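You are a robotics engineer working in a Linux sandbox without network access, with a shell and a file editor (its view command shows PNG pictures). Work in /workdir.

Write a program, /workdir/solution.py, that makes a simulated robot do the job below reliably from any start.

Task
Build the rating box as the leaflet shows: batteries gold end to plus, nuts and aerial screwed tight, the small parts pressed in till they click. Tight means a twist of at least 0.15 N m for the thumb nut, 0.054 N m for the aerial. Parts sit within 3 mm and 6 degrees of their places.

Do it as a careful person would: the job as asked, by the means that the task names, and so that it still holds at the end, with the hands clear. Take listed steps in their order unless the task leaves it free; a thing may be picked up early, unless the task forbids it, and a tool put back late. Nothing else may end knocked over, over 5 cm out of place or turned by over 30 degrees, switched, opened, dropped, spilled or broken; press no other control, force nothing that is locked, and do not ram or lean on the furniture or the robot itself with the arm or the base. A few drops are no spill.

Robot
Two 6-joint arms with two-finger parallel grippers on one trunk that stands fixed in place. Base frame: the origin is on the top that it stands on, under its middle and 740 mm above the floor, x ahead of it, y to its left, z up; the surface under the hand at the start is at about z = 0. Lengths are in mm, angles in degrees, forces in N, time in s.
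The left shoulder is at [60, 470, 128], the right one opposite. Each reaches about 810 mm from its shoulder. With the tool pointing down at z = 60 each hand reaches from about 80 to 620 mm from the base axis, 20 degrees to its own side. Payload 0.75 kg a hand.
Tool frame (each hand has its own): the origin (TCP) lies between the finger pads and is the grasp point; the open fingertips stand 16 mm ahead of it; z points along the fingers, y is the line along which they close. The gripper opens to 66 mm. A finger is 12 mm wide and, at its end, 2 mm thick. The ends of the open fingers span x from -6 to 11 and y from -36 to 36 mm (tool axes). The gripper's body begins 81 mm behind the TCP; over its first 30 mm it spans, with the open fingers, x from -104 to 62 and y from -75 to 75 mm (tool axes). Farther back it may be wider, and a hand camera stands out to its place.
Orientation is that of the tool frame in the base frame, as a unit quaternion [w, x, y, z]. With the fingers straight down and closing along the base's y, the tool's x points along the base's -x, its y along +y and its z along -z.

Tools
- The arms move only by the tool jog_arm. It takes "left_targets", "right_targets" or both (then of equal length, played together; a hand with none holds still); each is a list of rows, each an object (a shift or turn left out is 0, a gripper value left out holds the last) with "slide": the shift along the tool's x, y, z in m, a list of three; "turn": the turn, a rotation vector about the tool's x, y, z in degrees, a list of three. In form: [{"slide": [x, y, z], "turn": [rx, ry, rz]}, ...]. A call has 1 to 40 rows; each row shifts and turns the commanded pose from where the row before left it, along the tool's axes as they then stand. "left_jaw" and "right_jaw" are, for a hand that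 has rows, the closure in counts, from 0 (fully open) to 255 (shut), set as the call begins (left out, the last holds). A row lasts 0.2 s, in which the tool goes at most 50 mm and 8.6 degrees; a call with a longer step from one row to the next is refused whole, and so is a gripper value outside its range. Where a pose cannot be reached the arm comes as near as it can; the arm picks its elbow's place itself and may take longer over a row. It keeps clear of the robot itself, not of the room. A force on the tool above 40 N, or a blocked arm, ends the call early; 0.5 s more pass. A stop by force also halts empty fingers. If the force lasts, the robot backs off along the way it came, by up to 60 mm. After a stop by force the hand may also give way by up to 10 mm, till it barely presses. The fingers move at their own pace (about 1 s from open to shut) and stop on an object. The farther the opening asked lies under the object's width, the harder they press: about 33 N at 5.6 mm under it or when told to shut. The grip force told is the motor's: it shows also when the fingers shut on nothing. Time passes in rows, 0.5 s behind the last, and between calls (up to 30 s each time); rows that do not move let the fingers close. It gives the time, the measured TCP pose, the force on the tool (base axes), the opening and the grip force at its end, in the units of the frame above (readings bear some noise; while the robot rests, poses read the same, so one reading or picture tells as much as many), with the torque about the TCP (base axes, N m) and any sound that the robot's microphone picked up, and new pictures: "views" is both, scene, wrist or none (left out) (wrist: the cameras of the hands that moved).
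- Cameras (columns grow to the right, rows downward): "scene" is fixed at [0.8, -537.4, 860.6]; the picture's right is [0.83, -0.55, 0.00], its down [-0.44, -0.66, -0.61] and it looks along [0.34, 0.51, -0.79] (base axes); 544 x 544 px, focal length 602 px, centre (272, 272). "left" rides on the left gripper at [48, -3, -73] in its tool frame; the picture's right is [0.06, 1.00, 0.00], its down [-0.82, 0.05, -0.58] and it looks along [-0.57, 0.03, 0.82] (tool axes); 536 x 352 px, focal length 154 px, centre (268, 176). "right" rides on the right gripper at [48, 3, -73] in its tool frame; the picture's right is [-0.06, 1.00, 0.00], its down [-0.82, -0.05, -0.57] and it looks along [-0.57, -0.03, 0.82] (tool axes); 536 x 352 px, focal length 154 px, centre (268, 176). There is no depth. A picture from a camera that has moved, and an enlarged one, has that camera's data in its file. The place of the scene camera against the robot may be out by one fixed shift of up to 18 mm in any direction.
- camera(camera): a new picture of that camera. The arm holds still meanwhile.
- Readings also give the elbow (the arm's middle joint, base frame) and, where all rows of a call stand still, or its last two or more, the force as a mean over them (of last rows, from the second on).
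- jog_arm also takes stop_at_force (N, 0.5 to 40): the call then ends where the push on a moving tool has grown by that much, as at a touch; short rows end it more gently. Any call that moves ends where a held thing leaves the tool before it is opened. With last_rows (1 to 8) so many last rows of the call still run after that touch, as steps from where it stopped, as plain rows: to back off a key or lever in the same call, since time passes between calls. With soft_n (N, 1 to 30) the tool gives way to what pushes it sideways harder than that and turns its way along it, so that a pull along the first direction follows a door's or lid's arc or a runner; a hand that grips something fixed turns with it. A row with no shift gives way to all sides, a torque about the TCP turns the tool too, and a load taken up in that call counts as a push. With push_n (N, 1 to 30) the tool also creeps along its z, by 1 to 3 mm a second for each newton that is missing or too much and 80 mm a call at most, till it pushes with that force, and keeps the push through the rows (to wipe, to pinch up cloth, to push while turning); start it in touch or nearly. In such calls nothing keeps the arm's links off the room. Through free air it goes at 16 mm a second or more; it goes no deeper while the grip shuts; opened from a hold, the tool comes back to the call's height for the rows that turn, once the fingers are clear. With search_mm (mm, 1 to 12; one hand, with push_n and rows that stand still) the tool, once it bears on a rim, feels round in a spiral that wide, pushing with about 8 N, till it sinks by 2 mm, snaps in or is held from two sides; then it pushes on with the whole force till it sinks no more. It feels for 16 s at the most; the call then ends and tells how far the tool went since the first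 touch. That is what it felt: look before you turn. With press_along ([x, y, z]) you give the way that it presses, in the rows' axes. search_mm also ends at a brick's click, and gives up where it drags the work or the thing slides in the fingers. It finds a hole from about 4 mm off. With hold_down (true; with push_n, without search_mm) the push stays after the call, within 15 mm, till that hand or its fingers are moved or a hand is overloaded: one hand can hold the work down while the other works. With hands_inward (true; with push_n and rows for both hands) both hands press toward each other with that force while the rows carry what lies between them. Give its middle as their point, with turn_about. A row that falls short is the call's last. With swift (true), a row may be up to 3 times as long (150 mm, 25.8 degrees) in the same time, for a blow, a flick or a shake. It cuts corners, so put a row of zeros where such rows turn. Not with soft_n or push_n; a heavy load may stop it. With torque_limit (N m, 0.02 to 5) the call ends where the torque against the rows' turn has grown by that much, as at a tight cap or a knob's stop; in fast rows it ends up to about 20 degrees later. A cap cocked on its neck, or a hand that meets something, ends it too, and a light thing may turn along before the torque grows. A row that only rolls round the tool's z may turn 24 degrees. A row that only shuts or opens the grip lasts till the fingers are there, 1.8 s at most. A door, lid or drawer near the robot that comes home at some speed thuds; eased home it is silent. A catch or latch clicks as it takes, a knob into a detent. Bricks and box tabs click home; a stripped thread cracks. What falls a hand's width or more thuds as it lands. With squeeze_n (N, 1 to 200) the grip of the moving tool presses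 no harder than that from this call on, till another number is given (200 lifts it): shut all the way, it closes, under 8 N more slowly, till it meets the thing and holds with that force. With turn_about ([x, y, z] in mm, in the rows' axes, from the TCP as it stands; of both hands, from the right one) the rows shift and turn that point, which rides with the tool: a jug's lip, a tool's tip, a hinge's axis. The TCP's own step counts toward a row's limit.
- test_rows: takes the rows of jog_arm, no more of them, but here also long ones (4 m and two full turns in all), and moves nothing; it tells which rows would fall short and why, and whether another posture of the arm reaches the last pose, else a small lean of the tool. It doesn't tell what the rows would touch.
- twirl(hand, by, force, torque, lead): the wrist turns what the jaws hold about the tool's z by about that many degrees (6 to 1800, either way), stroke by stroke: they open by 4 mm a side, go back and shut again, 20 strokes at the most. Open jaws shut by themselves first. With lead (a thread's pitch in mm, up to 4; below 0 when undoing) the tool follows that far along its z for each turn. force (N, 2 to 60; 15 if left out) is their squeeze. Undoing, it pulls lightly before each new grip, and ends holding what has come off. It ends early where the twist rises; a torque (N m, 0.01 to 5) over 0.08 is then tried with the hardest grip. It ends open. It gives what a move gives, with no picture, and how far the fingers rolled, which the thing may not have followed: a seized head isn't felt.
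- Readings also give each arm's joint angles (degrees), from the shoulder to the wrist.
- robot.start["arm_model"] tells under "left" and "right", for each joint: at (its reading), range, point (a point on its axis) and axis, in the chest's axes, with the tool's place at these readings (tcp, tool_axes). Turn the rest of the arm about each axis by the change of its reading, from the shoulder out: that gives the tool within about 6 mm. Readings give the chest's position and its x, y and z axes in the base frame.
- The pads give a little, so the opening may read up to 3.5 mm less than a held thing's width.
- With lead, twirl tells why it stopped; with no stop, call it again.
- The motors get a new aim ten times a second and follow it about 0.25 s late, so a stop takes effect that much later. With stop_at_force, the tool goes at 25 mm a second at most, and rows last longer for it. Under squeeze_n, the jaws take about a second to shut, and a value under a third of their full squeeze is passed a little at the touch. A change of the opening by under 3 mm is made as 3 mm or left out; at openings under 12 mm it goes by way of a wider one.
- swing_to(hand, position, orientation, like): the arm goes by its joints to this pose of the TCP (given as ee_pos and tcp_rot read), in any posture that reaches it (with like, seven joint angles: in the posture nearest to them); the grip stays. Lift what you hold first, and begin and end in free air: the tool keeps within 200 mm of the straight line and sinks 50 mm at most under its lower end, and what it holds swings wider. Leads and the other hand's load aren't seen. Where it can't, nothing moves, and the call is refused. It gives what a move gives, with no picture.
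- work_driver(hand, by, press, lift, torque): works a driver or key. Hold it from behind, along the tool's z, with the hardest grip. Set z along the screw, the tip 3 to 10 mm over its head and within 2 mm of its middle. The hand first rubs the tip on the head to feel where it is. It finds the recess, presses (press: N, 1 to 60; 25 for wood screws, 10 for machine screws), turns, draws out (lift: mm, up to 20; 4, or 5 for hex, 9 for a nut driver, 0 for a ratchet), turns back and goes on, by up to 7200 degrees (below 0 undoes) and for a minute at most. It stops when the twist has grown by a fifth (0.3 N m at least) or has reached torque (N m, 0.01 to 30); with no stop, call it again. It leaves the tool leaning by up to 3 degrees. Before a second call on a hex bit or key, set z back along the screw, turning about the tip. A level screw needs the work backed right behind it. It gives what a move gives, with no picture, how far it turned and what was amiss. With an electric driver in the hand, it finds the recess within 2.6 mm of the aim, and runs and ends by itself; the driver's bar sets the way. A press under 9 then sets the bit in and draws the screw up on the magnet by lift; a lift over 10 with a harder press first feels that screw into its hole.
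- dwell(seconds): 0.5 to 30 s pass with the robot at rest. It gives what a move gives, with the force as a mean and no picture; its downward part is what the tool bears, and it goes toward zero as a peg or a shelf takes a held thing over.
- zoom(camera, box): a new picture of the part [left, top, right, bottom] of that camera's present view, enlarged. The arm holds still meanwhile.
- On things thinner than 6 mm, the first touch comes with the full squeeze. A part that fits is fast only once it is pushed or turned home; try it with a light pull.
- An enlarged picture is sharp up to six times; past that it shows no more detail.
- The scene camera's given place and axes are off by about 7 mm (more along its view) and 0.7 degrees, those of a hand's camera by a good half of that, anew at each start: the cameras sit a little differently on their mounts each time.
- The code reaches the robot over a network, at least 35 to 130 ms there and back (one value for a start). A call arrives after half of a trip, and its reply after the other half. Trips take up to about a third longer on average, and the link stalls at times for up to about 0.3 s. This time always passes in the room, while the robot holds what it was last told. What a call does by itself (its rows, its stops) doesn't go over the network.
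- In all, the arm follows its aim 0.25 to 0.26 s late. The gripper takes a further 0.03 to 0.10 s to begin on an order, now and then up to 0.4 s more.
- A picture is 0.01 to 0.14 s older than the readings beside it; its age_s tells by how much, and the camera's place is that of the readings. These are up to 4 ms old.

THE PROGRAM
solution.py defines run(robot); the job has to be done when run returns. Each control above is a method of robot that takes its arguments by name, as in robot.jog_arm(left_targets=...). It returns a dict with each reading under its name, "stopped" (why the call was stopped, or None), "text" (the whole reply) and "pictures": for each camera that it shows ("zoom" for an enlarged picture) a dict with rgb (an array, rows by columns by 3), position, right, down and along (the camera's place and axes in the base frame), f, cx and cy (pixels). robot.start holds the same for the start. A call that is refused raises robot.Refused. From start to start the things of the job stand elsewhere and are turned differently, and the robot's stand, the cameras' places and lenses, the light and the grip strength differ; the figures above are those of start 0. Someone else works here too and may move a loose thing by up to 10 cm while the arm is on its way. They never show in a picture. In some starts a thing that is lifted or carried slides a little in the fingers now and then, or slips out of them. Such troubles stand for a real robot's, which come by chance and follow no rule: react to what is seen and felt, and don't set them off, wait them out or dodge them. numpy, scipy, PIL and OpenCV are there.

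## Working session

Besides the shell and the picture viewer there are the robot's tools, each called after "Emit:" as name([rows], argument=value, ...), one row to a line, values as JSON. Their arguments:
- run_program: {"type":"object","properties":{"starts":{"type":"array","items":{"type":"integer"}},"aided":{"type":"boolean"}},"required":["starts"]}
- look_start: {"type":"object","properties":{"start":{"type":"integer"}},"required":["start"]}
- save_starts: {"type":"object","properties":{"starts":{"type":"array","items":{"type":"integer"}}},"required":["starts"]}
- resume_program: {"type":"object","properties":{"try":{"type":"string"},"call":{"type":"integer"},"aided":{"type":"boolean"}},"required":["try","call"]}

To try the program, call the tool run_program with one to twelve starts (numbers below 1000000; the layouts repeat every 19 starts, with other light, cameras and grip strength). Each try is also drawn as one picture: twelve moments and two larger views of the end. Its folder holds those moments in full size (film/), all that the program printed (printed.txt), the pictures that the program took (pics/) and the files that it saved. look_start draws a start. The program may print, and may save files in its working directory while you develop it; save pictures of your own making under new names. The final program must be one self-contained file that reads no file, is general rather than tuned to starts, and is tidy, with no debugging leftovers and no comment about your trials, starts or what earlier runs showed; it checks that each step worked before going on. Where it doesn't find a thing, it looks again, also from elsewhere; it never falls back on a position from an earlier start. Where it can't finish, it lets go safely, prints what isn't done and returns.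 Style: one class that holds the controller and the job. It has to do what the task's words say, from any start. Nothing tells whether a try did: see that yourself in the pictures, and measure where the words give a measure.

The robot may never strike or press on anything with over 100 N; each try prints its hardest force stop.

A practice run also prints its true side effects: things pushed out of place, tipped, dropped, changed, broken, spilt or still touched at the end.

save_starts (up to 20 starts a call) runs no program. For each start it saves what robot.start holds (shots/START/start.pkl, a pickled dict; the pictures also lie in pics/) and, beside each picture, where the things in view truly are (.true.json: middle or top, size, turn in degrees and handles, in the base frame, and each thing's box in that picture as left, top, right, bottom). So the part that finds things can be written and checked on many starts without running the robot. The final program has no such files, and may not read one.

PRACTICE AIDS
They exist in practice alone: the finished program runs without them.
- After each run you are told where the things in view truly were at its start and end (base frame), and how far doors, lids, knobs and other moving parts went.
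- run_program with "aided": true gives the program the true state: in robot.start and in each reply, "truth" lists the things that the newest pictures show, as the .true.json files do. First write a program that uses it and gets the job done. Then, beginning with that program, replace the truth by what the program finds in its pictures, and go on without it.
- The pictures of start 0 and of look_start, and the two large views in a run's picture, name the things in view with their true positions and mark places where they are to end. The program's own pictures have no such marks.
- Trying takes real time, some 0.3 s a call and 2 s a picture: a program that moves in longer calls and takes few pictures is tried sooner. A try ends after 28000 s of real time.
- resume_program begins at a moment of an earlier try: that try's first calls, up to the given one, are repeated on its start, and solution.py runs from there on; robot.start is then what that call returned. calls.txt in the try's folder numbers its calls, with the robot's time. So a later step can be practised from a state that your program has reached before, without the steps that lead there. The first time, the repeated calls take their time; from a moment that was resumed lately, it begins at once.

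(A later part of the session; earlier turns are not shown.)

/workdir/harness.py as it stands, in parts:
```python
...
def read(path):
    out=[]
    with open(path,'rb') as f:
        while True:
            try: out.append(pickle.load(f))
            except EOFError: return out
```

```bash
cd /workdir && cat lg.sh && ./lg.sh 042_start2 | cut -c1-190 | grep -v "^[0-9]* SAVED" | tail -150
```

```text
#!/bin/bash
# usage: lg.sh RUN [from-step] [to-step] [-a]
f=$(ls -d /workdir/runs/$1*)/log.txt
awk -v a=${2:-0} -v b=${3:-99} -v all=$4 '$2=="STEP"{s=$3; on=1} (on||a==0)&&s>=a&&s<=b&&(all!=""||($0!~/ pic[0-9]+ .*True| settle |SAVED|REPLY None snap/)){print}' $f | sed 's/  */ /g; s/\[ /[/g; s/ \]/]/g' | cut -c1-190
87 INSPECT off [-0.3 -0.1 1.6] lean 1.6 pic 28
88 TRUE chassis [296.0, 46.0] 90.0 | battery [-44. 0. 21.] yaw 0 tilt 10 | battery [-108. 1. 21.] yaw 0 tilt 9
88 STEP 2 board
88 PLAN board left cost 1.4 final True from [241. 342. 18.] to [305. 98. 20.] pitch 0 0s
104 CLASP board open 40.8 pad [3.1 -0. 10.4]
112 HOVER off [0.3 -0. 10.9] lean 0.1 pad [3.4 0.1 9.9] q [58. 24. 94. -1. 62. -35.]
113 PUSH 5 off [1. 0.1 0.3] lean 0.1 F [-1.4 3.8 11.9] open 40.8 
114 GAUGE [-0.6 -0.5 1.] pic 36
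117 INSPECT off [0.2 -0.6 0.6] lean 0.7 pic 37
118 TRUE chassis [296.0, 46.0] 90.0 | board [59. -1. 24.] yaw 0 tilt 0
118 STEP 3 radio
118 PLAN radio left cost 1.0 final True from [364. 323. 0.] to [304. 74. 21.] pitch 0 0s
127 CLASP radio open 20.8 pad [3.2 0. 11.5]
136 HOVER off [-0.5 -0.2 10.] lean 0.0 pad [2.3 0.4 9.8] q [59. 25. 89. -1. 65. -33.]
137 PUSH 5 off [-1.3 -0.7 4.2] lean 0.2 F [-0.1 0.1 6.3] open 20.8 
138 GAUGE [-1. -0.6 4.4] pic 42
139 PUSH 10 off [-1.3 -0.7 4.1] lean 0.2 F [-1.2 0.7 10.1] open 20.8 
140 PUSH 15 off [-1.4 -0.8 3.9] lean 1.1 F [-2.2 2.6 16.6] open 20.8 
141 PUSH 20 off [-1. -0.7 -1.] lean 2.1 F [-1.4 0.1 17.6] open 20.9 click
144 INSPECT off [-0.2 -0.3 0.6] lean 2.2 pic 43
145 TRUE chassis [296.0, 46.0] 90.0 | radio [36. 1. 31.] yaw -1 tilt 2
145 STEP 4 buzzer
145 PLAN buzzer left cost 3.0 final True from [477. 154. -0.] to [303. 127. 22.] pitch 0 0s
156 CLASP buzzer open 16.5 pad [3.3 0. 10.6]
166 HOVER off [0. -0.6 8.9] lean 0.1 pad [3.1 0. 11.1] q [56. 16. 104. -2. 56. -6.]
167 PUSH 5 off [-0.6 -1.3 0.5] lean 0.2 F [-1.1 0.2 9.2] open 16.5 
168 GAUGE [-0.3 -0.3 0.3] pic 48
169 PUSH 10 off [-0.8 -1.4 0.5] lean 0.3 F [-1.7 2.8 11.4] open 16.4 
170 PUSH 15 off [-0.8 -1.4 -0.6] lean 1.2 F [-2.2 2.1 18.9] open 16.3 click
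173 INSPECT off [0. 0. 0.1] lean 0.6 pic 49
174 TRUE chassis [296.0, 46.0] 90.0 | buzzer [88. 0. 31.] yaw 125 tilt 0
174 STEP 5 hood
174 PLAN hood right cost 1.6 final True from [403. 1. 0.] to [301. 38. 9.] pitch 10 0s
196 CLASP hood open 55.4 pad [0.8 -0. 0.6]
205 HOVER off [0.2 0.2 18.3] lean 0.1 pad [1.4 -0.1 0.9] q [62. 41. 61. 10. 70. -21.]
206 PUSH 5 off [1.4 -0.5 15.] lean 0.2 F [0. -0.9 4.2] open 55.4 
207 GAUGE [1.3 -0.6 15.] pic 57
208 REPLY stopped in row 2 (right hand): it sank and bears again, or is held from two sides; the commanded pose is now the measured one None 
208 PUSH 8 search off [-2.1 -0.5 -0.1] lean 1.2 F [-0.8 0. -0.5] open 55.4 since the first touch: [-0.2, -4.1, -15.1]
209 GAUGE [-2.3 -0.6 -0.] pic 58
212 INSPECT off [-0. 0. 0.] lean 0.1 pic 59
213 TRUE chassis [296.0, 46.0] 90.0 | hood [-1. 0. 38.] yaw 0 tilt 0
213 STEP 6 nut
213 PLAN nut right cost 1.7 final True from [285. -200. -0.] to [298. -114. 54.] pitch 0 0s
220 CLASP nut open 20.7 pad [1.7 -0. 7.3]
226 HOVER off [-0.2 0.3 14.6] lean 0.1 pad [1.7 -0.1 7.1] q [56. 18. 94. 4. 68. 3.]
227 PUSH 5 off [0.3 0.2 5.3] lean 0.3 F [0.3 -0.5 4.6] open 20.6 
228 GAUGE [0.2 0.3 5.5] pic 64
229 REPLY None None 360.0
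232 INSPECT off [0. 0.1 5.] lean 0.1 pic 65
237 REPLY None None 720.0
240 INSPECT off [-0. 0.1 2.9] lean 0.1 pic 66
244 REPLY None None 720.0
247 INSPECT off [0. -0.1 1.2] lean 0.0 pic 67
251 REPLY None None 360.0
254 INSPECT off [-0. -0.1 0.4] lean 0.1 pic 68
257 REPLY the twist at the wrist rose to the torque asked for None 128.0
260 INSPECT off [0. -0.1 0.3] lean 0.1 pic 69
264 REPLY the twist at the wrist rose to the torque asked for None 107.0
267 INSPECT off [-0. -0.1 0.2] lean 0.1 pic 70
269 TRUE chassis [298.0, 46.0] 90.0 | nut [-152. 0. 62.] yaw 137 tilt 0
269 STEP 7 nut
269 PLAN nut right cost 1.0 final False from [135. -185. 0.] to [130. -40. 0.] pitch 0 1s
280 CLASP nut open 20.8 pad [1.1 0. 7.7]
285 PUSH 3 off [-0. -0.1 0.2] lean 0.1 F [-0.3 0.2 0.5] open 20.8 
289 PLAN nut left cost 1.7 final True from [130. -39. 0.] to [303. 190. 52.] pitch 0 0s
303 CLASP nut open 20.8 pad [1.3 0. 7.6]
310 HOVER off [0.2 -0.1 16.1] lean 0.1 pad [1.2 0.1 8.3] q [50. 6. 110. -3. 63. 4.]
311 PUSH 5 off [0.5 0. 6.6] lean 0.0 F [-1.2 1.5 8.3] open 20.8 
312 GAUGE [0.5 -0.3 6.5] pic 78
313 REPLY None None 360.0
316 INSPECT off [0. -0.1 5.2] lean 0.2 pic 79
323 REPLY None None 720.0
326 INSPECT off [0. -0. 3.2] lean 0.2 pic 80
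330 REPLY None None 720.0
333 INSPECT off [-0. 0.1 0.9] lean 0.1 pic 81
337 REPLY None None 360.0
340 INSPECT off [0.1 0.1 -0.3] lean 0.2 pic 82
345 REPLY the twist at the wrist rose to the torque asked for None 211.0
348 INSPECT off [0. 0.1 -0.2] lean 0.2 pic 83
352 REPLY the grip shut on nothing None 82.0
355 INSPECT off [-0. 0.1 0.3] lean 0.1 pic 84
361 REPLY the twist at the wrist rose to the torque asked for None 167.0
364 INSPECT off [0. 0. -0.2] lean 0.2 pic 85
374 REPLY the grip shut on nothing None 92.0
377 INSPECT off [-0. 0.1 0.] lean 0.1 pic 86
386 REPLY the twist at the wrist rose to the torque asked for None 233.0
389 INSPECT off [0. 0.1 -0.2] lean 0.2 pic 87
395 REPLY the twist at the wrist rose to the torque asked for None 227.0
398 INSPECT off [0. 0.1 -0.3] lean 0.2 pic 88
400 TRUE chassis [295.0, 44.0] 91.0 | nut [-152. -0. 62.] yaw 137 tilt 0 | nut [152. -1. 62.] yaw 46 tilt 0
400 STEP 8 red
400 PLAN red right cost 1.0 final True from [340. -239. -0.] to [295. -38. 42.] pitch 0 0s
408 CLASP red open 25.3 pad [3.3 -0. 13.1]
416 HOVER off [-0.2 -0.5 13.7] lean 0.1 pad [3.8 -0. 11.9] q [61. 32. 72. 5. 78. -8.]
417 PUSH 5 off [0. -0.4 1.1] lean 0.4 F [-0.8 -0.6 8.] open 25.3 click
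420 INSPECT off [0.1 -0.2 1.6] lean 1.8 pic 93
421 TRUE chassis [295.0, 44.0] 91.0 | red [-75. 4. 54.] yaw 86 tilt 0
421 STEP 9 orange
421 PLAN orange right cost 2.3 final True from [93. -301. 0.] to [294. -3. 42.] pitch 10 0s
432 CLASP orange open 25.4 pad [2.2 0. 12.3]
439 HOVER off [0.4 -0.1 15.7] lean 0.1 pad [2.4 0. 10.9] q [58. 28. 78. 15. 63. 136.]
440 PUSH 5 off [1. -0.2 2.9] lean 0.4 F [-0.4 -2.7 7.4] open 25.4 
441 GAUGE [1. 0. 2.8] pic 98
442 PUSH 10 off [1. -0.2 2.9] lean 0.5 F [-1.1 -2.6 10.9] open 25.4 
443 PUSH 15 off [1.1 -0.4 1.7] lean 1.8 F [1.4 -0.5 16.5] open 25.4 click
446 INSPECT off [-0.4 0.1 1.7] lean 3.7 pic 99
447 TRUE chassis [295.0, 44.0] 91.0 | orange [-40. 4. 54.] yaw -84 tilt 0
447 STEP 10 yellow
447 PLAN yellow right cost 1.6 final True from [412. -235. 0.] to [294. 33. 42.] pitch 10 0s
457 CLASP yellow open 25.3 pad [3.5 -0. 13.6]
465 HOVER off [-0.5 0.1 13.7] lean 0.2 pad [3.2 -0. 14.2] q [64. 33. 70. 6. 63. -5.]
466 PUSH 5 off [0.2 -0.8 0.6] lean 0.2 F [-0.5 -2.5 12.] open 25.3 
467 pic104 yellow False score 0.59 share 0.81 moved [-0. -0. 0. 0. -0. -0.]
467 pic104 yellow False score 0.59 share 0.82 moved [-0. -0. 0. 0. -0. -0.]
467 GAUGE [-0.1 -0.2 0.9] pic 104
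468 PUSH 10 off [0.2 -0.8 0.6] lean 0.2 F [-0.9 -2. 9.8] open 25.3 
469 PUSH 15 off [0.5 -0.8 -0.7] lean 1.7 F [0.7 0.7 14.] open 25.3 click
472 INSPECT off [-0.2 -0.4 -0.4] lean 1.5 pic 105
473 TRUE chassis [295.0, 44.0] 91.0 | yellow [-5. 4. 54.] yaw -27 tilt 0
473 STEP 11 green
473 PLAN green left cost 1.2 final True from [201. -2. 0.] to [294. 67. 42.] pitch 0 0s
484 CLASP green open 25.3 pad [3.3 -0. 13.8]
495 HOVER off [0.5 -0.4 13.7] lean 0.1 pad [3.5 0.2 13.7] q [61. 23. 85. -4. 70. -13.]
496 PUSH 5 off [0.4 -0.2 1.3] lean 0.0 F [0.9 -0.3 7.9] open 25.3 click
499 INSPECT off [0.3 0.3 0.9] lean 2.2 pic 110
500 TRUE chassis [295.0, 44.0] 91.0 | green [30. 3. 54.] yaw -139 tilt 0
500 STEP 12 blue
500 PLAN blue right cost 3.3 final True from [505. -277. 0.] to [294. 103. 41.] pitch 20 0s
511 CLASP blue open 25.2 pad [2.4 -0. 13.4]
521 HOVER off [0.1 0. 15.2] lean 0.1 pad [2.1 -0.1 13.4] q [64. 44. 52. 13. 65. -22.]
522 PUSH 5 off [1. -0.1 0.8] lean 0.5 F [-2.1 -3.7 6.7] open 25.2 
523 GAUGE [0.8 -0.1 1.2] pic 115
524 PUSH 10 off [1. -0.6 0.7] lean 0.7 F [-0.9 -2.7 11.] open 25.2 
525 PUSH 15 off [1. -0.8 0.7] lean 2.0 F [-0.5 -0.5 14.4] open 25.2 
526 PUSH 20 off [1.4 -1.2 0.8] lean 4.2 F [3.1 3.6 18.8] open 25.2 
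527 PUSH 26 off [1.6 -1.4 0.8] lean 6.4 F [3.7 5.4 26.7] open 25.2 
528 GAUGE [2.1 -0.8 1.9] pic 116
531 INSPECT off [-0.1 -0.3 0.4] lean 2.6 pic 117
533 REPLY stopped in row 4 (right hand): the held thing left the tool; the commanded pose is now the measured one pop 
533 SETBACK RuntimeError: the right arm was stopped: stopped in row 4 (right hand): the held thing left the tool; the commanded pose is now the measured one ['secure', 'thumb', 'settle', 'dr
534 PLAN blue left cost 1.6 final True from [295. 102. 42.] to [295. 102. 41.] pitch 0 0s
538 SETBACK RuntimeError: the blue is not where it was ['pick', 'close_look']
588 SETBACK RuntimeError: the blue is nowhere to be seen ['find']
638 SETBACK RuntimeError: the blue is nowhere to be seen ['find']
688 SETBACK RuntimeError: the blue is nowhere to be seen ['find']
738 SETBACK RuntimeError: the blue is nowhere to be seen ['find']
788 SETBACK RuntimeError: the blue is nowhere to be seen ['find']
788 END 12 fitted, setbacks 7 pics 239
789 FINAL chassis [295.0, 44.0] 91.0 | knob [-394. -10. 9.] yaw 33 tilt 0 | blue [82. 4. 66.] yaw 90 tilt 90 | green [31. 3. 55.] yaw -165 tilt 0 | yellow [-4. 4. 54.] yaw -27 tilt 0 | orang
```

View /workdir/runs/042_start0/film.png

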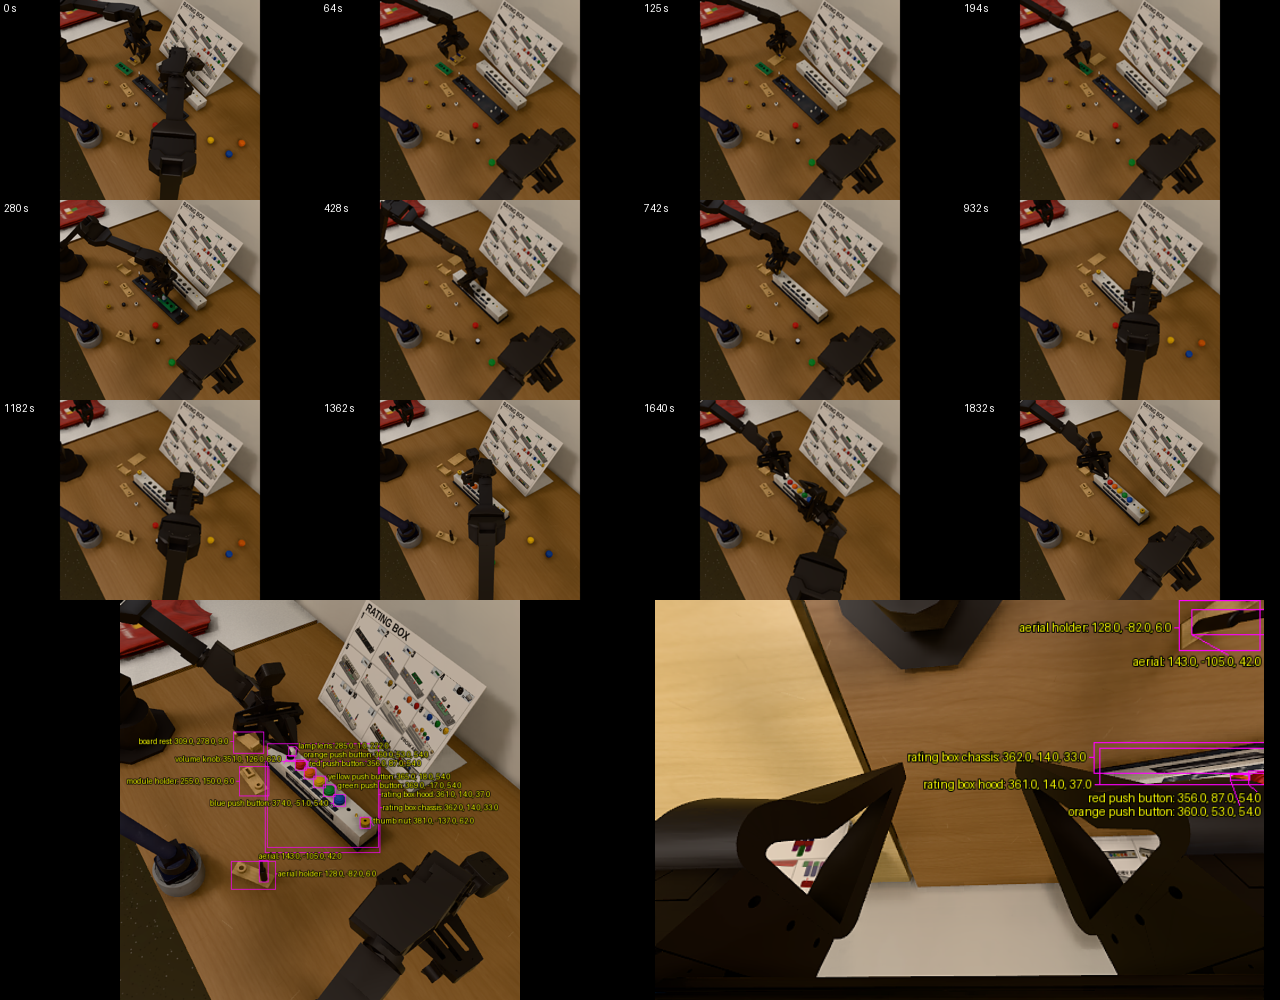

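```bash
cd /workdir && ./lg.sh 042_start0 4 4; ./lg.sh 042_start0 5 13 | grep -v "INSPECT\|REPLY None None\|CLASP" | cut -c1-150; ./lg.sh 042_start0 14 14 -a | head -70
```

```text
146 STEP 4 buzzer
146 PLAN buzzer right cost 2.8 final True from [204. 75. -0.] to [381. -66. 23.] pitch 10 0s
158 CLASP buzzer open 16.6 pad [2.8 0. 10.2]
165 HOVER off [0.5 0.1 9.3] lean 0.0 pad [1.9 -0. 9.3] q [53. 28. 86. -3. 54. 1.]
166 PUSH 5 off [-0.5 1.2 -0.2] lean 0.4 F [-1.8 -1.2 9.7] open 16.6 
167 GAUGE [-0.7 0.9 -0.6] pic 48
168 PUSH 10 off [-0.5 1.4 -0.4] lean 0.5 F [-3.2 -2.5 11.4] open 16.6 
169 PUSH 15 off [-0.1 1.3 -1.4] lean 1.7 F [-1.7 -0.9 16.1] open 16.6 click
172 INSPECT off [0.1 -0. -0.8] lean 3.4 pic 49
173 TRUE chassis [363.0, 20.0] -83.0 | buzzer [89. 0. 31.] yaw -9 tilt 0
173 STEP 5 hood
173 PLAN hood left cost 5.0 final True from [500. 27. -0.] to [369. 21. 10.] pitch 32 0s
202 HOVER off [-0.1 -0.2 18.3] lean 0.1 pad [1. 0. 1.8] q [49. 27. 90. 28. 41. -52.]
203 PUSH 5 off [-0.5 0.7 14.1] lean 0.2 F [-0.2 1.6 0.5] open 55.4 
204 GAUGE [-0.5 0.7 14.1] pic 57
205 REPLY stopped in row 2 (left hand): it sank and bears again, or is held from two sides; the commanded pose is now the measured one None 
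205 PUSH 8 search off [-3.2 -1.3 -0.9] lean 1.1 F [-0.5 0.3 -0.4] open 55.4 since the first touch: [-2.2, 2.1, -3.5]
206 GAUGE [-3. -1.3 -0.3] pic 58
210 TRUE chassis [362.0, 21.0] -83.0 | hood [-1. -1. 38.] yaw 0 tilt 0
210 STEP 6 nut
210 PLAN nut left cost 1.7 final True from [193. 242. 0.] to [351. 174. 53.] pitch 0 0s
226 HOVER off [0.1 -0.3 13.5] lean 0.1 pad [0.2 0. 7.4] q [46. 16. 97. -1. 70. -7.]
227 PUSH 5 off [0.4 0.2 5.7] lean 0.1 F [-1.5 1. 5.9] open 20.8 
228 GAUGE [0.4 0.6 6.1] pic 64
259 REPLY the twist at the wrist rose to the torque asked for None 117.0
266 REPLY the twist at the wrist rose to the torque asked for None 182.0
271 TRUE chassis [361.0, 21.0] -82.0 | nut [-152. 0. 62.] yaw 69 tilt 0
271 STEP 7 nut
271 PLAN nut right cost 4.1 final True from [138. 99. 0.] to [389. -128. 54.] pitch 0 0s
295 HOVER off [-0.3 -0.2 14.] lean 0.4 pad [1.3 -0. 6.1] q [48. 26. 81. -3. 74. -5.]
296 PUSH 5 off [-0.4 0.7 4.4] lean 0.0 F [-0.9 0.8 8.1] open 20.5 
297 GAUGE [-0.4 0.4 5.5] pic 75
328 REPLY the twist at the wrist rose to the torque asked for None 102.0
337 REPLY the grip shut on nothing None 287.0
344 REPLY the twist at the wrist rose to the torque asked for None 284.0
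352 REPLY the twist at the wrist rose to the torque asked for None 201.0
357 TRUE chassis [362.0, 14.0] -83.0 | nut [-152. -0. 62.] yaw 70 tilt 0 | nut [152. 0. 62.] yaw -55 tilt 0
357 STEP 8 red
357 PLAN red left cost 2.3 final True from [266. -106. -0.] to [363. 89. 43.] pitch 20 0s
378 HOVER off [-0.1 -0.3 14.6] lean 0.0 pad [2.6 -0. 12.7] q [46. 18. 96. 17. 52. -46.]
379 PUSH 5 off [0.4 0.4 0.8] lean 0.2 F [-3.9 4.6 12.3] open 25.6 
380 GAUGE [-0. 0.5 1.3] pic 88
381 PUSH 10 off [0.5 0.4 0.8] lean 0.2 F [-3.2 3.4 10.1] open 25.6 
382 PUSH 15 off [0.7 0.6 1.] lean 1.7 F [-2.1 2.9 17.9] open 25.6 
383 PUSH 20 off [0.7 0.6 1.4] lean 2.9 F [-1.6 2.7 24.4] open 25.6 
384 PUSH 26 off [0.7 0.8 1.6] lean 4.0 F [-2.2 2. 32.1] open 25.3 
385 GAUGE [0.1 0.9 1.6] pic 89
393 PUSH 8 off [0. -0.7 1.] lean 3.6 F [-1.5 2.6 8.8] open 0.0 
394 PUSH 20 off [0. -0.7 1.] lean 3.6 F [-2.1 3.4 23.6] open 0.0 click
398 TRUE chassis [362.0, 14.0] -83.0 | red [-73. 3. 54.] yaw -11 tilt 0
398 STEP 9 orange
398 PLAN orange right cost 2.8 final True from [518. -377. -0.] to [369. 55. 42.] pitch 20 0s
415 HOVER off [0.2 -0.2 14.8] lean 0.1 pad [4.1 0.2 15.5] q [56. 39. 62. 12. 59. -30.]
416 PUSH 5 off [1.9 -0.1 6.4] lean 0.2 F [-0.6 -0.2 1.2] open 25.3 
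417 GAUGE [1.3 0.7 5.1] pic 96
418 PUSH 10 off [-0.2 -0.8 0.3] lean 0.3 F [-3.5 -4.8 11.4] open 25.3 click
422 TRUE chassis [362.0, 14.0] -83.0 | orange [-39. 3. 54.] yaw -72 tilt 0
422 STEP 10 yellow
422 PLAN yellow right cost 2.3 final True from [421. -295. -0.] to [374. 19. 42.] pitch 10 0s
442 HOVER off [-0.3 -0. 15.4] lean 0.2 pad [2.1 -0.1 14.4] q [56. 39. 59. 5. 70. -29.]
443 PUSH 5 off [0. -0.3 7.6] lean 0.2 F [-1.8 -2.1 4.7] open 25.3 
444 pic102 yellow False score 0.58 share 0.69 moved [0. -0. 0. -0. 0. -0.]
444 GAUGE [-3.2 0.7 1.5] pic 102
445 PUSH 10 off [-1. -0.4 -0.8] lean 0.6 F [-2.1 -3.3 12.] open 25.3 click
449 TRUE chassis [362.0, 14.0] -83.0 | yellow [-4. 3. 54.] yaw -90 tilt 0
449 STEP 11 green
449 PLAN green right cost 1.7 final True from [228. -284. -0.] to [380. -16. 42.] pitch 10 0s
466 HOVER off [0.2 0.1 15.] lean 0.2 pad [2.7 0.1 13.9] q [54. 35. 66. 4. 70. -30.]
467 PUSH 5 off [-0. -0.2 8.5] lean 0.2 F [-0.1 -0.4 2.2] open 25.3 
468 GAUGE [0.1 0.8 7.] pic 108
469 PUSH 10 off [-0.5 -1.2 -0.6] lean 0.3 F [-1.4 -1.7 11.1] open 25.3 click
473 TRUE chassis [362.0, 14.0] -83.0 | green [32. 3. 54.] yaw 177 tilt 0
473 STEP 12 blue
473 PLAN blue right cost 1.4 final True from [442. -383. 0.] to [384. -51. 42.] pitch 0 0s
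489 HOVER off [0.5 0.3 14.4] lean 0.1 pad [2.4 -0. 11.8] q [53. 39. 58. -2. 85. -29.]
490 PUSH 5 off [0.1 -0.6 1.5] lean 0.2 F [-2.3 -2.2 8.5] open 25.3 click
494 TRUE chassis [362.0, 14.0] -83.0 | blue [66. 4. 54.] yaw -54 tilt 0
494 STEP 13 knob
494 PLAN knob right cost 6.2 final True from [234. -175. -0.] to [361. 127. 54.] pitch 32 0s
509 HOVER off [0.4 0.5 15.4] lean 0.1 pad [2.5 -0.1 9.9] q [63. 48. 48. 1. 54. -5.]
510 PUSH 5 off [0.1 -0. 0.7] lean 0.3 F [-2.8 -3. 10.6] open 19.8 
511 GAUGE [0.2 0.2 0.7] pic 119
512 PUSH 10 off [0.3 -0.6 -0.2] lean 0.3 F [-3.9 -7.2 10.1] open 19.8 click
516 TRUE chassis [362.0, 14.0] -83.0 | knob [-113. 3. 62.] yaw -31 tilt 0
516 STEP 14 lens
516 PLAN lens left cost 5.3 final False from [255. 45. 20.] to None pitch 0 0s
519 pic121 lens True score 0.91 share 0.87 moved [2.6 -0.5 0.1 -0.1 -0.3 -1.3]
521 settle 2 [-0.2 1.3 -1.7] [0.3 0. -0.1]
522 pic122 lens True score 0.92 share 0.89 moved [-0.2 0.1 -0. -0.1 -0. 0.]
525 settle 3 [-0.2 0.4 0.2] [0.1 0.1 0.1]
527 CLASP lens open 14.4 pad [2.8 -0. 15.6]
529 pic123 lens True score 0.89 share 0.75 moved [0.2 -0.9 -0.8 -3.4 -1.3 0.]
534 pic124 lens True score 0.79 share 0.84 moved [-0.8 2.3 -0.7 -0.1 0.5 -4.6]
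535 settle 1 [-2.9 1.7 -0.2] [0. -0.1 0.6]
536 pic125 lens True score 0.70 share 0.77 moved [1.3 1.6 -0.1 0.2 0.3 -1.]
537 settle 1 [0.5 -0.2 -0.2] [0.4 0. -0.]
538 pic126 lens False score 0.58 share 0.69 moved [-0. 0. 0. 0. -0. 0.]
540 SETBACK RuntimeError: the right camera does not show the lens ['hand_over']
540 PLAN lens left cost 4.9 final False from [289. 1. 226.] to None pitch 87 0s
541 pic127 lens False score 0.00 share 0.00 moved [0. 0. -0. 0. -0. 0.]
541 pic127 lens False score 0.60 share 0.69 moved [0. 0. -0. 0. -0. 0.]
546 pic128 lens True score 0.77 share 0.84 moved [2. 10.1 -1.3 2.1 0.5 -7.5]
547 settle 1 [-1.7 1.7 0.] [0.6 -0.1 0.3]
548 pic129 lens True score 0.65 share 0.76 moved [-0.2 -1.9 1.3 0. -0.1 0.5]
549 settle 1 [-0.3 0.5 -0.3] [-0.3 -0.1 0.]
550 pic130 lens False score 0.58 share 0.73 moved [-0. 0. 0. -0. 0. -0.]
552 SETBACK RuntimeError: the right camera does not show the lens ['hand_over']
552 PLAN lens left cost 4.9 final False from [293. 1. 227.] to None pitch 87 0s
553 pic131 lens False score 0.00 share 0.00 moved [0. 0. -0. -0. 0. 0.]
553 pic131 lens False score 0.50 share 0.75 moved [0. 0. -0. -0. 0. 0.]
558 pic132 lens True score 0.76 share 0.66 moved [2. 22.2 -1.7 2.3 0.8 -3.1]
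560 settle 2 [0.5 -0.7 -1.3] [0.1 0.2 -0.2]
561 pic133 lens True score 0.72 share 0.68 moved [2. -3.9 1.5 1.1 0.4 -1.6]
562 settle 1 [0.3 0.4 1.] [0.1 -0.1 0.1]
563 pic134 lens True score 0.70 share 0.63 moved [1.2 -1.2 -0. 0.1 0.1 -0.3]
566 settle 3 [-0.8 0.1 0.1] [0.1 -0.1 0.2]
570 SETBACK RuntimeError: the fingers missed the lens ['hand_over', 'clasp']
570 PLAN lens left cost 4.9 final False from [293. 1. 225.] to None pitch 86 0s
571 pic135 lens False score 0.00 share 0.00 moved [0. 0. 0. -0. 0. -0.]
571 pic135 lens False score 0.57 share 0.61 moved [0. 0. 0. -0. 0. -0.]
576 pic136 lens False score 0.72 share 0.42 moved [-0. 0. 0. -0. -0. -0.]
578 SETBACK RuntimeError: the right camera does not show the lens ['hand_over']
578 PLAN lens left cost 4.9 final False from [291. 1. 226.] to None pitch 87 0s
579 pic137 lens False score 0.00 share 0.00 moved [0. 0. -0. 0. -0. -0.]
579 pic137 lens False score 0.00 share 0.00 moved [0. 0. -0. 0. -0. -0.]
584 pic138 lens True score 0.72 share 0.42 moved [10.6 -14.2 -16.7 -4.6 -0.1 -1.8]
585 settle 1 [-2.2 1.3 1.] [-0. -0. 0.2]
586 pic139 lens False score 0.73 share 0.39 moved [-0. 0. 0. 0. -0. -0.]
588 SETBACK RuntimeError: the right camera does not show the lens ['hand_over']
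588 PLAN lens left cost 4.9 final False from [292. 0. 227.] to None pitch 87 0s
589 pic140 lens False score 0.00 share 0.00 moved [0. 0. 0. -0. -0. 0.]
589 pic140 lens False score 0.00 share 0.00 moved [0. 0. 0. -0. -0. 0.]
594 pic141 lens True score 0.69 share 0.55 moved [-0.3 18.6 -28.4 -6.6 -0. 0.9]
595 settle 1 [-2.9 0.6 1.4] [-0.1 -0.2 0.3]
596 pic142 lens False score 0.68 share 0.36 moved [-0. 0. 0. -0. 0. 0.]
598 SETBACK RuntimeError: the right camera does not show the lens ['hand_over']
598 PLAN lens left cost 4.9 final False from [291. 0. 226.] to None pitch 87 0s
599 pic143 lens False score 0.00 share 0.00 moved [0. 0. -0. 0. 0. 0.]
599 pic143 lens False score 0.00 share 0.00 moved [0. 0. -0. 0. 0. 0.]
604 pic144 lens True score 0.75 share 0.70 moved [8.7 51.7 1.8 2.9 1.1 -3.6]
605 settle 1 [-2.5 2.8 1.2] [0.2 -0.2 0.5]
606 pic145 lens False score 0.00 share 0.00 moved [-0. 0. -0. -0. -0. -0.]
608 SETBACK RuntimeError: the right camera does not show the lens ['hand_over']
608 END 14 fitted, setbacks 7 pics 145
609 FINAL chassis [362.0, 14.0] -83.0 | knob [-113. 3. 62.] yaw -31 tilt 0 | blue [66. 4. 54.] yaw -54 tilt 0 | green [32. 3. 54.] yaw 177 tilt 0 | yellow [-4. 3. 54.] yaw -90 tilt 0 | orang
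```

```bash
cd /workdir && ./lg.sh 042_start3 | cut -c1-160 | head -90
```

```text
36 pic6 battery False score 0.57 share 0.83 moved [-0. -0. 0. -0. 0. 0.]
36 pic14 nut False score 0.59 share 0.92 moved [0. 0. -0. 0. 0. -0.]
36 SURVEY missing []
36 STEP 0 battery
36 PLAN battery left cost 1.3 final True from [448. 323. 14.] to [322. 191. 21.] pitch 0 0s
46 CLASP battery open 12.8 pad [2.6 0. 13.]
54 HOVER off [-0. 0.5 14.9] lean 0.2 pad [2.2 0. 12.4] q [47. 14. 108. -2. 61. -40.]
55 PUSH 5 off [0.1 0.2 3.6] lean 0.3 F [-0.8 0.2 7.2] open 12.8 
56 GAUGE [0.1 0.3 3.6] pic 21
57 PUSH 10 off [0.2 0.1 -1.4] lean 0.3 F [-2.4 1.4 13.] open 12.8 click
60 INSPECT off [-0.3 0.1 -1.3] lean 1.8 pic 22
61 TRUE chassis [315.0, 88.0] -88.0 | battery [-107. -1. 21.] yaw 0 tilt 9
61 STEP 1 battery
61 PLAN battery left cost 1.7 final True from [494. 332. 15.] to [324. 127. 21.] pitch 10 0s
78 CLASP battery open 12.8 pad [3.4 0. 13.]
88 HOVER off [0.4 -0.4 14.8] lean 0.3 pad [2.6 0.1 11.4] q [50. 18. 103. 6. 55. -42.]
89 PUSH 5 off [0.2 0. 2.2] lean 0.3 F [-1.5 2.5 7.5] open 12.8 
90 GAUGE [0.6 -1. -0.6] pic 27
91 PUSH 10 off [0.3 0.1 -0.3] lean 0.2 F [-2.9 2.9 10.9] open 12.8 
92 PUSH 15 off [0.1 0.2 -0.1] lean 0.9 F [-2.2 3.1 18.2] open 12.8 
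93 PUSH 20 off [0.1 0.2 0.] lean 1.6 F [-2.8 4.2 25.7] open 12.8 
94 PUSH 26 off [0.1 0.2 0.2] lean 2.5 F [-4.4 4.7 35.8] open 12.8 
95 GAUGE [-0.1 -0.1 -0.3] pic 28
98 INSPECT off [0.2 0.3 0.3] lean 1.4 pic 29
107 PUSH 8 off [0.2 0.3 0.3] lean 1.4 F [-0.2 0.1 7.9] open 12.8 
108 PUSH 20 off [0.2 0.3 0.3] lean 1.4 F [1.9 -3.4 17.7] open 12.8 
111 INSPECT off [0.1 0.2 0.5] lean 0.9 pic 30
117 PUSH 8 off [0.1 0.2 0.5] lean 0.9 F [-0.9 3.3 8.3] open 12.8 
118 PUSH 26 off [0.1 0.2 0.5] lean 0.9 F [-0.8 0.8 28.8] open 12.8 
121 pic31 chassis False score 0.66 share 0.32 moved [0. 0. 0. -0. -0. 0.]
121 pic31 battery False score 0.00 share 0.00 moved [0. 0. 0. -0. 0. -0.]
121 INSPECT off [7.4 1.5 6.] lean 18.7 pic 31
121 SETBACK RuntimeError: the battery does not sit right ['secure']
122 PLAN battery left cost 1.9 final True from [320. 125. 27.] to [319. 132. 21.] pitch 10 0s
132 CLASP battery open 12.8 pad [2.8 0. 11.8]
138 HOVER off [0.3 -0.1 14.2] lean 0.2 pad [2.7 -0. 11.3] q [55. 25. 92. -6. 73. -31.]
139 PUSH 5 off [-0.2 0.1 4.2] lean 0.3 F [0.2 -0.2 7.6] open 12.8 
140 GAUGE [-0.6 -0.2 3.2] pic 36
141 PUSH 10 off [-0.2 0.1 0.6] lean 0.3 F [-1.8 1.2 13.4] open 12.8 click
144 INSPECT off [-0.4 0. -0.8] lean 1.6 pic 37
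145 TRUE chassis [309.0, 94.0] -87.0 | battery [-44. 0. 21.] yaw -1 tilt 34 | battery [-108. 1. 21.] yaw 0 tilt 11
145 STEP 2 board
145 PLAN board left cost 1.8 final True from [189. 338. 18.] to [322. 30. 20.] pitch 0 0s
159 CLASP board open 40.8 pad [2.1 0. 10.6]
170 HOVER off [-0.1 -0.7 9.4] lean 0.0 pad [2.4 0. 10.] q [60. 37. 72. -1. 75. -28.]
171 PUSH 5 off [0.5 0.2 1.] lean 0.2 F [-0.9 0. 4.9] open 40.8 
172 GAUGE [0.7 -0. 0.7] pic 45
175 INSPECT off [-0.1 0.2 0.8] lean 0.5 pic 46
176 TRUE chassis [309.0, 94.0] -87.0 | board [60. -0. 24.] yaw 0 tilt 0
176 STEP 3 radio
176 PLAN radio left cost 1.9 final True from [277. 307. -0.] to [320. 54. 20.] pitch 10 0s
184 CLASP radio open 20.8 pad [2.9 0. 11.9]
192 HOVER off [0.2 -0.3 10.4] lean 0.1 pad [4. 0.2 11.2] q [60. 37. 69. -6. 83. -26.]
193 PUSH 5 off [0.9 0.1 5.3] lean 0.2 F [-1.3 1. 8.] open 20.8 
194 GAUGE [1.2 0. 4.9] pic 51
195 PUSH 10 off [0.9 0.2 5.2] lean 0.2 F [-1.8 1.6 11.8] open 20.8 
196 PUSH 15 off [1.4 0.4 4.7] lean 0.4 F [-1.1 1.9 14.1] open 20.8 
197 PUSH 20 off [1.2 1. 1.8] lean 0.8 F [-2.3 4.1 20.3] open 20.8 
198 PUSH 26 off [3.1 1.1 -4.7] lean 1.4 F [-2.3 5.9 28.8] open 20.8 
199 GAUGE [2.2 0.6 -2.3] pic 52
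202 INSPECT off [0.3 0.8 4.4] lean 6.6 pic 53
206 PUSH 8 off [0.3 0.8 4.4] lean 6.6 F [-1.4 0.7 12.5] open 20.8 
207 PUSH 20 off [0.3 0.8 4.4] lean 6.6 F [-3.2 4.2 20.3] open 20.6 
210 pic54 radio False score 0.00 share 0.00 moved [0. -0. 0. -0. -0. -0.]
210 pic54 radio False score 0.57 share 0.58 moved [0. -0. 0. -0. -0. -0.]
210 SETBACK RuntimeError: the radio did not stay in its place ['secure', 'inspect']
270 SETBACK RuntimeError: the radio is nowhere to be seen ['find']
330 SETBACK RuntimeError: the radio is nowhere to be seen ['find']
373 pic119 hood False score 0.69 share 0.30 moved [-0. -0. 0. -0. -0. -0.]
390 SETBACK RuntimeError: the radio is nowhere to be seen ['find']
450 SETBACK RuntimeError: the radio is nowhere to be seen ['find']
493 pic167 hood False score 0.68 share 0.40 moved [-0. 0. 0. -0. 0. -0.]
510 SETBACK RuntimeError: the radio is nowhere to be seen ['find']
510 END 3 fitted, setbacks 7 pics 174
511 FINAL chassis [309.0, 94.0] -87.0 | nut [224. -11. 9.] yaw 135 tilt 0 | radio [36. 12. 33.] yaw -179 tilt 96 | battery [-44. 0. 21.] yaw -1 tilt 34 | batter
```

```bash
cd /workdir && sed -n '88,112p' runs/042_start3/calls.txt | cut -c1-330; ls runs/042_start3; cat harness.py
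```

```text
88 187.2 s jog_arm
89 189.4 s jog_arm
90 189.5 s zoom
91 192.1 s jog_arm
92 194.3 s jog_arm
93 196.5 s jog_arm
94 198.7 s jog_arm
95 198.8 s zoom
96 200.4 s jog_arm
97 202.2 s jog_arm
98 202.3 s zoom
99 203.9 s jog_arm
100 207.7 s jog_arm
101 211.3 s jog_arm
102 214.9 s jog_arm
103 218.5 s jog_arm
104 221.9 s jog_arm
105 225.3 s jog_arm
106 228.7 s jog_arm
107 230.9 s jog_arm
108 233.1 s jog_arm
109 234.7 s jog_arm
110 236.5 s jog_arm
111 236.6 s zoom
112 238.4 s jog_arm
calls.pkl
calls.txt
done0.pkl
done1.pkl
done2.pkl
film
film.png
log.txt
ov
pics
printed.txt
solution.py
surveyed.pkl
tr
"""dev only: logs every call"""
import pickle, time, numpy as np
np.set_printoptions(precision=2,suppress=True,linewidth=170)
class Log:
    def __init__(s,robot,path='calls.pkl'):
        s._r=robot; s.Refused=robot.Refused; s.start=robot.start; s.n=0; s.f=open(path,'wb'); s.t=0
        pickle.dump(('start',{},{k:v for k,v in robot.start.items() if k!='pictures'}),s.f)
    def __getattr__(s,name):
        def call(**k):
            s.n+=1; t=time.time(); r=getattr(s._r,name)(**k); s.t+=time.time()-t
            pickle.dump((name,k,{a:({c:{e:f for e,f in d.items() if e!='rgb'} for c,d in b.items()} if a=='pictures' else b) for a,b in r.items()}),s.f); s.f.flush()
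            return r
        return call
def read(path):
    out=[]
    with open(path,'rb') as f:
        while True:
            try: out.append(pickle.load(f))
            except EOFError: return out
```

```bash
cd /workdir && cat > dev/calls.py <<'EOF'
"""python dev/calls.py RUN from to [-t]"""
import sys,glob; sys.path[:0]=['/workdir']
from harness import *
C=read(glob.glob('/workdir/runs/'+sys.argv[1]+'*')[0]+'/calls.pkl')
import re
off=0
try:
    off=int(open(glob.glob('/workdir/runs/'+sys.argv[1]+'*')[0]+'/offset').read())
except Exception: pass
for i in range(int(sys.argv[2]),int(sys.argv[3])+1):
    n,k,r=C[i-off]
    h='left' if 'left_targets' in k or k.get('camera')=='left' or k.get('hand')=='left' else 'right'
    rows=k.get(h+'_targets',[]); sl=np.sum([x.get('slide',[0,0,0]) for x in rows],0)*1000 if rows else ''
    print(i,n,h[0],len(rows),np.round(sl,1) if len(rows) else '',{a:(np.round(b,2).tolist() if not isinstance(b,str) else b) for a,b in k.items() if 'targets' not in a and a not in('box','camera','hand','press_along')},r.get('time_s'),r.get(h+'_ee_pos'),r.get(h+'_wrist_force'),r.get(h+'_opening'),r.get('heard') or '',r['stopped'] or '')
    if '-t' in sys.argv: print('   ',r['text'][:900])
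EOF
python dev/calls.py 042_start3 88 121; python dev/calls.py 042_start3 90 90 -t; python dev/calls.py 042_start2 521 533
```

```text
88 jog_arm l 13 [ 0.7 -1.   0.9] {} 187.2 [316.2, 135.7, 43.8] [0.9, -0.6, -0.2] 12.8  
89 jog_arm l 8 [0 0 0] {'push_n': 5} 189.4 [316.4, 135.9, 31.3] [-1.5, 2.5, 7.5] 12.8  
90 zoom l 0  {} None None None None  
91 jog_arm l 8 [0 0 0] {'push_n': 10} 192.1 [316.5, 135.8, 28.9] [-2.9, 2.9, 10.9] 12.8  
92 jog_arm l 8 [0 0 0] {'push_n': 15} 194.3 [316.3, 136.0, 28.9] [-2.2, 3.1, 18.2] 12.8  
93 jog_arm l 8 [0 0 0] {'push_n': 20} 196.5 [316.1, 136.1, 28.9] [-2.8, 4.2, 25.7] 12.8  
94 jog_arm l 8 [0 0 0] {'push_n': 26} 198.7 [315.8, 136.2, 28.9] [-4.4, 4.7, 35.8] 12.8  
95 zoom l 0  {} None None None None  
96 jog_arm l 2 [0 0 0] {'left_jaw': 170} 200.4 [320.1, 136.7, 29.1] [-0.3, 4.9, 32.8] 21.8  
97 jog_arm l 6 [-10.2   9.5 -41.9] {} 202.2 [312.9, 146.7, 35.0] [0.4, -0.3, -1.3] 21.8  
98 zoom l 0  {} None None None None  
99 jog_arm l 2 [0 0 0] {'left_jaw': 255} 203.9 [315.2, 146.8, 35.7] [0.6, -1.5, 0.2] 12.8  
100 jog_arm l 16 [-20.8   0.6   3.6] {} 207.7 [320.6, 128.3, 50.1] [-3.0, 8.9, 10.0] 12.8  
101 jog_arm l 15 [-5.3 -3.3  3.7] {} 211.3 [321.2, 127.6, 44.9] [-4.0, 12.3, 10.0] 12.8  
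102 jog_arm l 15 [-3.6 -2.7 -1.1] {} 214.9 [314.7, 112.2, 45.8] [-0.9, -0.6, 5.2] 12.8  
103 jog_arm l 15 [ 6.8  2.  -1.7] {} 218.5 [316.2, 117.5, 47.5] [-0.2, -0.1, 4.6] 12.8  
104 jog_arm l 14 [ 3.4  0.9 -0. ] {} 221.9 [319.3, 121.1, 48.3] [-0.4, 0.1, 5.5] 12.8  
105 jog_arm l 14 [ 1.  -1.3  0.8] {} 225.3 [317.0, 120.8, 48.4] [-1.3, -0.7, 7.2] 12.8  
106 jog_arm l 14 [1.3 0.3 0.8] {} 228.7 [316.9, 121.4, 47.2] [0.1, 0.0, 7.8] 12.8  
107 jog_arm l 8 [0 0 0] {'push_n': 8} 230.9 [317.0, 121.2, 46.8] [-0.2, 0.1, 7.9] 12.8  
108 jog_arm l 8 [0 0 0] {'push_n': 20} 233.1 [316.2, 125.2, 35.1] [1.9, -3.4, 17.7] 12.8  
109 jog_arm l 5 [ -9.    4.8 -32.1] {} 234.7 [310.4, 131.7, 39.7] [1.4, -4.4, -1.4] 12.8  
110 jog_arm l 2 [0 0 0] {'left_jaw': 115} 236.5 [310.7, 132.2, 39.9] [0.3, -0.3, 1.2] 35.8  
111 zoom l 0  {} None None None None  
112 jog_arm l 2 [0 0 0] {'left_jaw': 255} 238.4 [310.9, 132.6, 40.0] [-0.5, 1.1, -0.1] 12.8  
113 jog_arm l 14 [-4.5  2.1  6.5] {} 241.8 [316.4, 125.7, 45.3] [0.3, 0.6, 4.5] 12.8  
114 jog_arm l 15 [-2.7 -0.4 -1.4] {} 245.4 [314.8, 122.5, 45.9] [0.6, 0.3, 0.8] 12.8  
115 jog_arm l 15 [ 0.4  0.8 -0.9] {} 249.0 [317.2, 124.4, 47.6] [0.4, 0.2, 0.8] 12.8  
116 jog_arm l 15 [-0.8 -0.9  0.5] {} 252.6 [316.4, 122.7, 47.3] [0.3, -0.7, 0.8] 12.8  
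117 jog_arm l 8 [0 0 0] {'push_n': 8} 254.8 [317.1, 122.2, 43.5] [-0.9, 3.3, 8.3] 12.8  
118 jog_arm l 8 [0 0 0] {'push_n': 26} 257.0 [316.7, 123.1, 34.4] [-0.8, 0.8, 28.8] 12.8  
119 jog_arm l 5 [ -9.6   5.5 -31.8] {} 258.6 [311.9, 130.1, 34.6] [5.3, -7.6, -3.5] 12.8  
120 jog_arm l 2 [0 0 0] {'left_jaw': 115} 259.8 [310.5, 134.0, 34.0] [1.6, -1.2, -1.4] 35.8  
121 zoom l 0  {} None None None None  
90 zoom l 0  {} None None None None  
    2.00 times; it has an f, cx and cy of its own
521 jog_arm r 16 [ 0.7 -0.6 -0.6] {} 1702.6 [291.7, 102.4, 89.2] [-0.1, 0.3, 1.0] 25.2  
522 jog_arm r 8 [0 0 0] {'push_n': 5} 1704.8 [292.2, 102.9, 74.8] [-2.1, -3.7, 6.7] 25.2  
523 zoom r 0  {} None None None None  
524 jog_arm r 8 [0 0 0] {'push_n': 10} 1707.5 [292.6, 102.8, 74.7] [-0.9, -2.7, 11.0] 25.2  
525 jog_arm r 8 [0 0 0] {'push_n': 15} 1709.7 [292.9, 101.9, 74.7] [-0.5, -0.5, 14.4] 25.2  
526 jog_arm r 8 [0 0 0] {'push_n': 20} 1711.8 [293.6, 101.0, 74.7] [3.1, 3.6, 18.8] 25.2  
527 jog_arm r 8 [0 0 0] {'push_n': 26} 1714.0 [294.1, 99.8, 74.6] [3.7, 5.4, 26.7] 25.2  
528 zoom r 0  {} None None None None  
529 jog_arm r 2 [0 0 0] {'right_jaw': 122} 1715.7 [298.2, 99.7, 75.1] [5.3, 9.4, 24.6] 33.2  
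530 jog_arm r 7 [-27.3  -1.3 -41. ] {} 1717.7 [288.1, 90.4, 75.2] [0.1, 0.4, 3.7] 34.0  
531 zoom r 0  {} None None None None  
532 jog_arm r 2 [0 0 0] {'right_jaw': 255} 1719.7 [292.8, 86.8, 75.3] [-1.3, -3.5, 5.3] 14.8  
533 jog_arm r 16 [-8.3 -1.   6.7] {} 1721.5 [287.0, 98.7, 91.3] [-0.9, -2.8, -1.2] 0.0 pop stopped in row 4 (right hand): the held thing left the tool; the commanded pose is now the measured one
```

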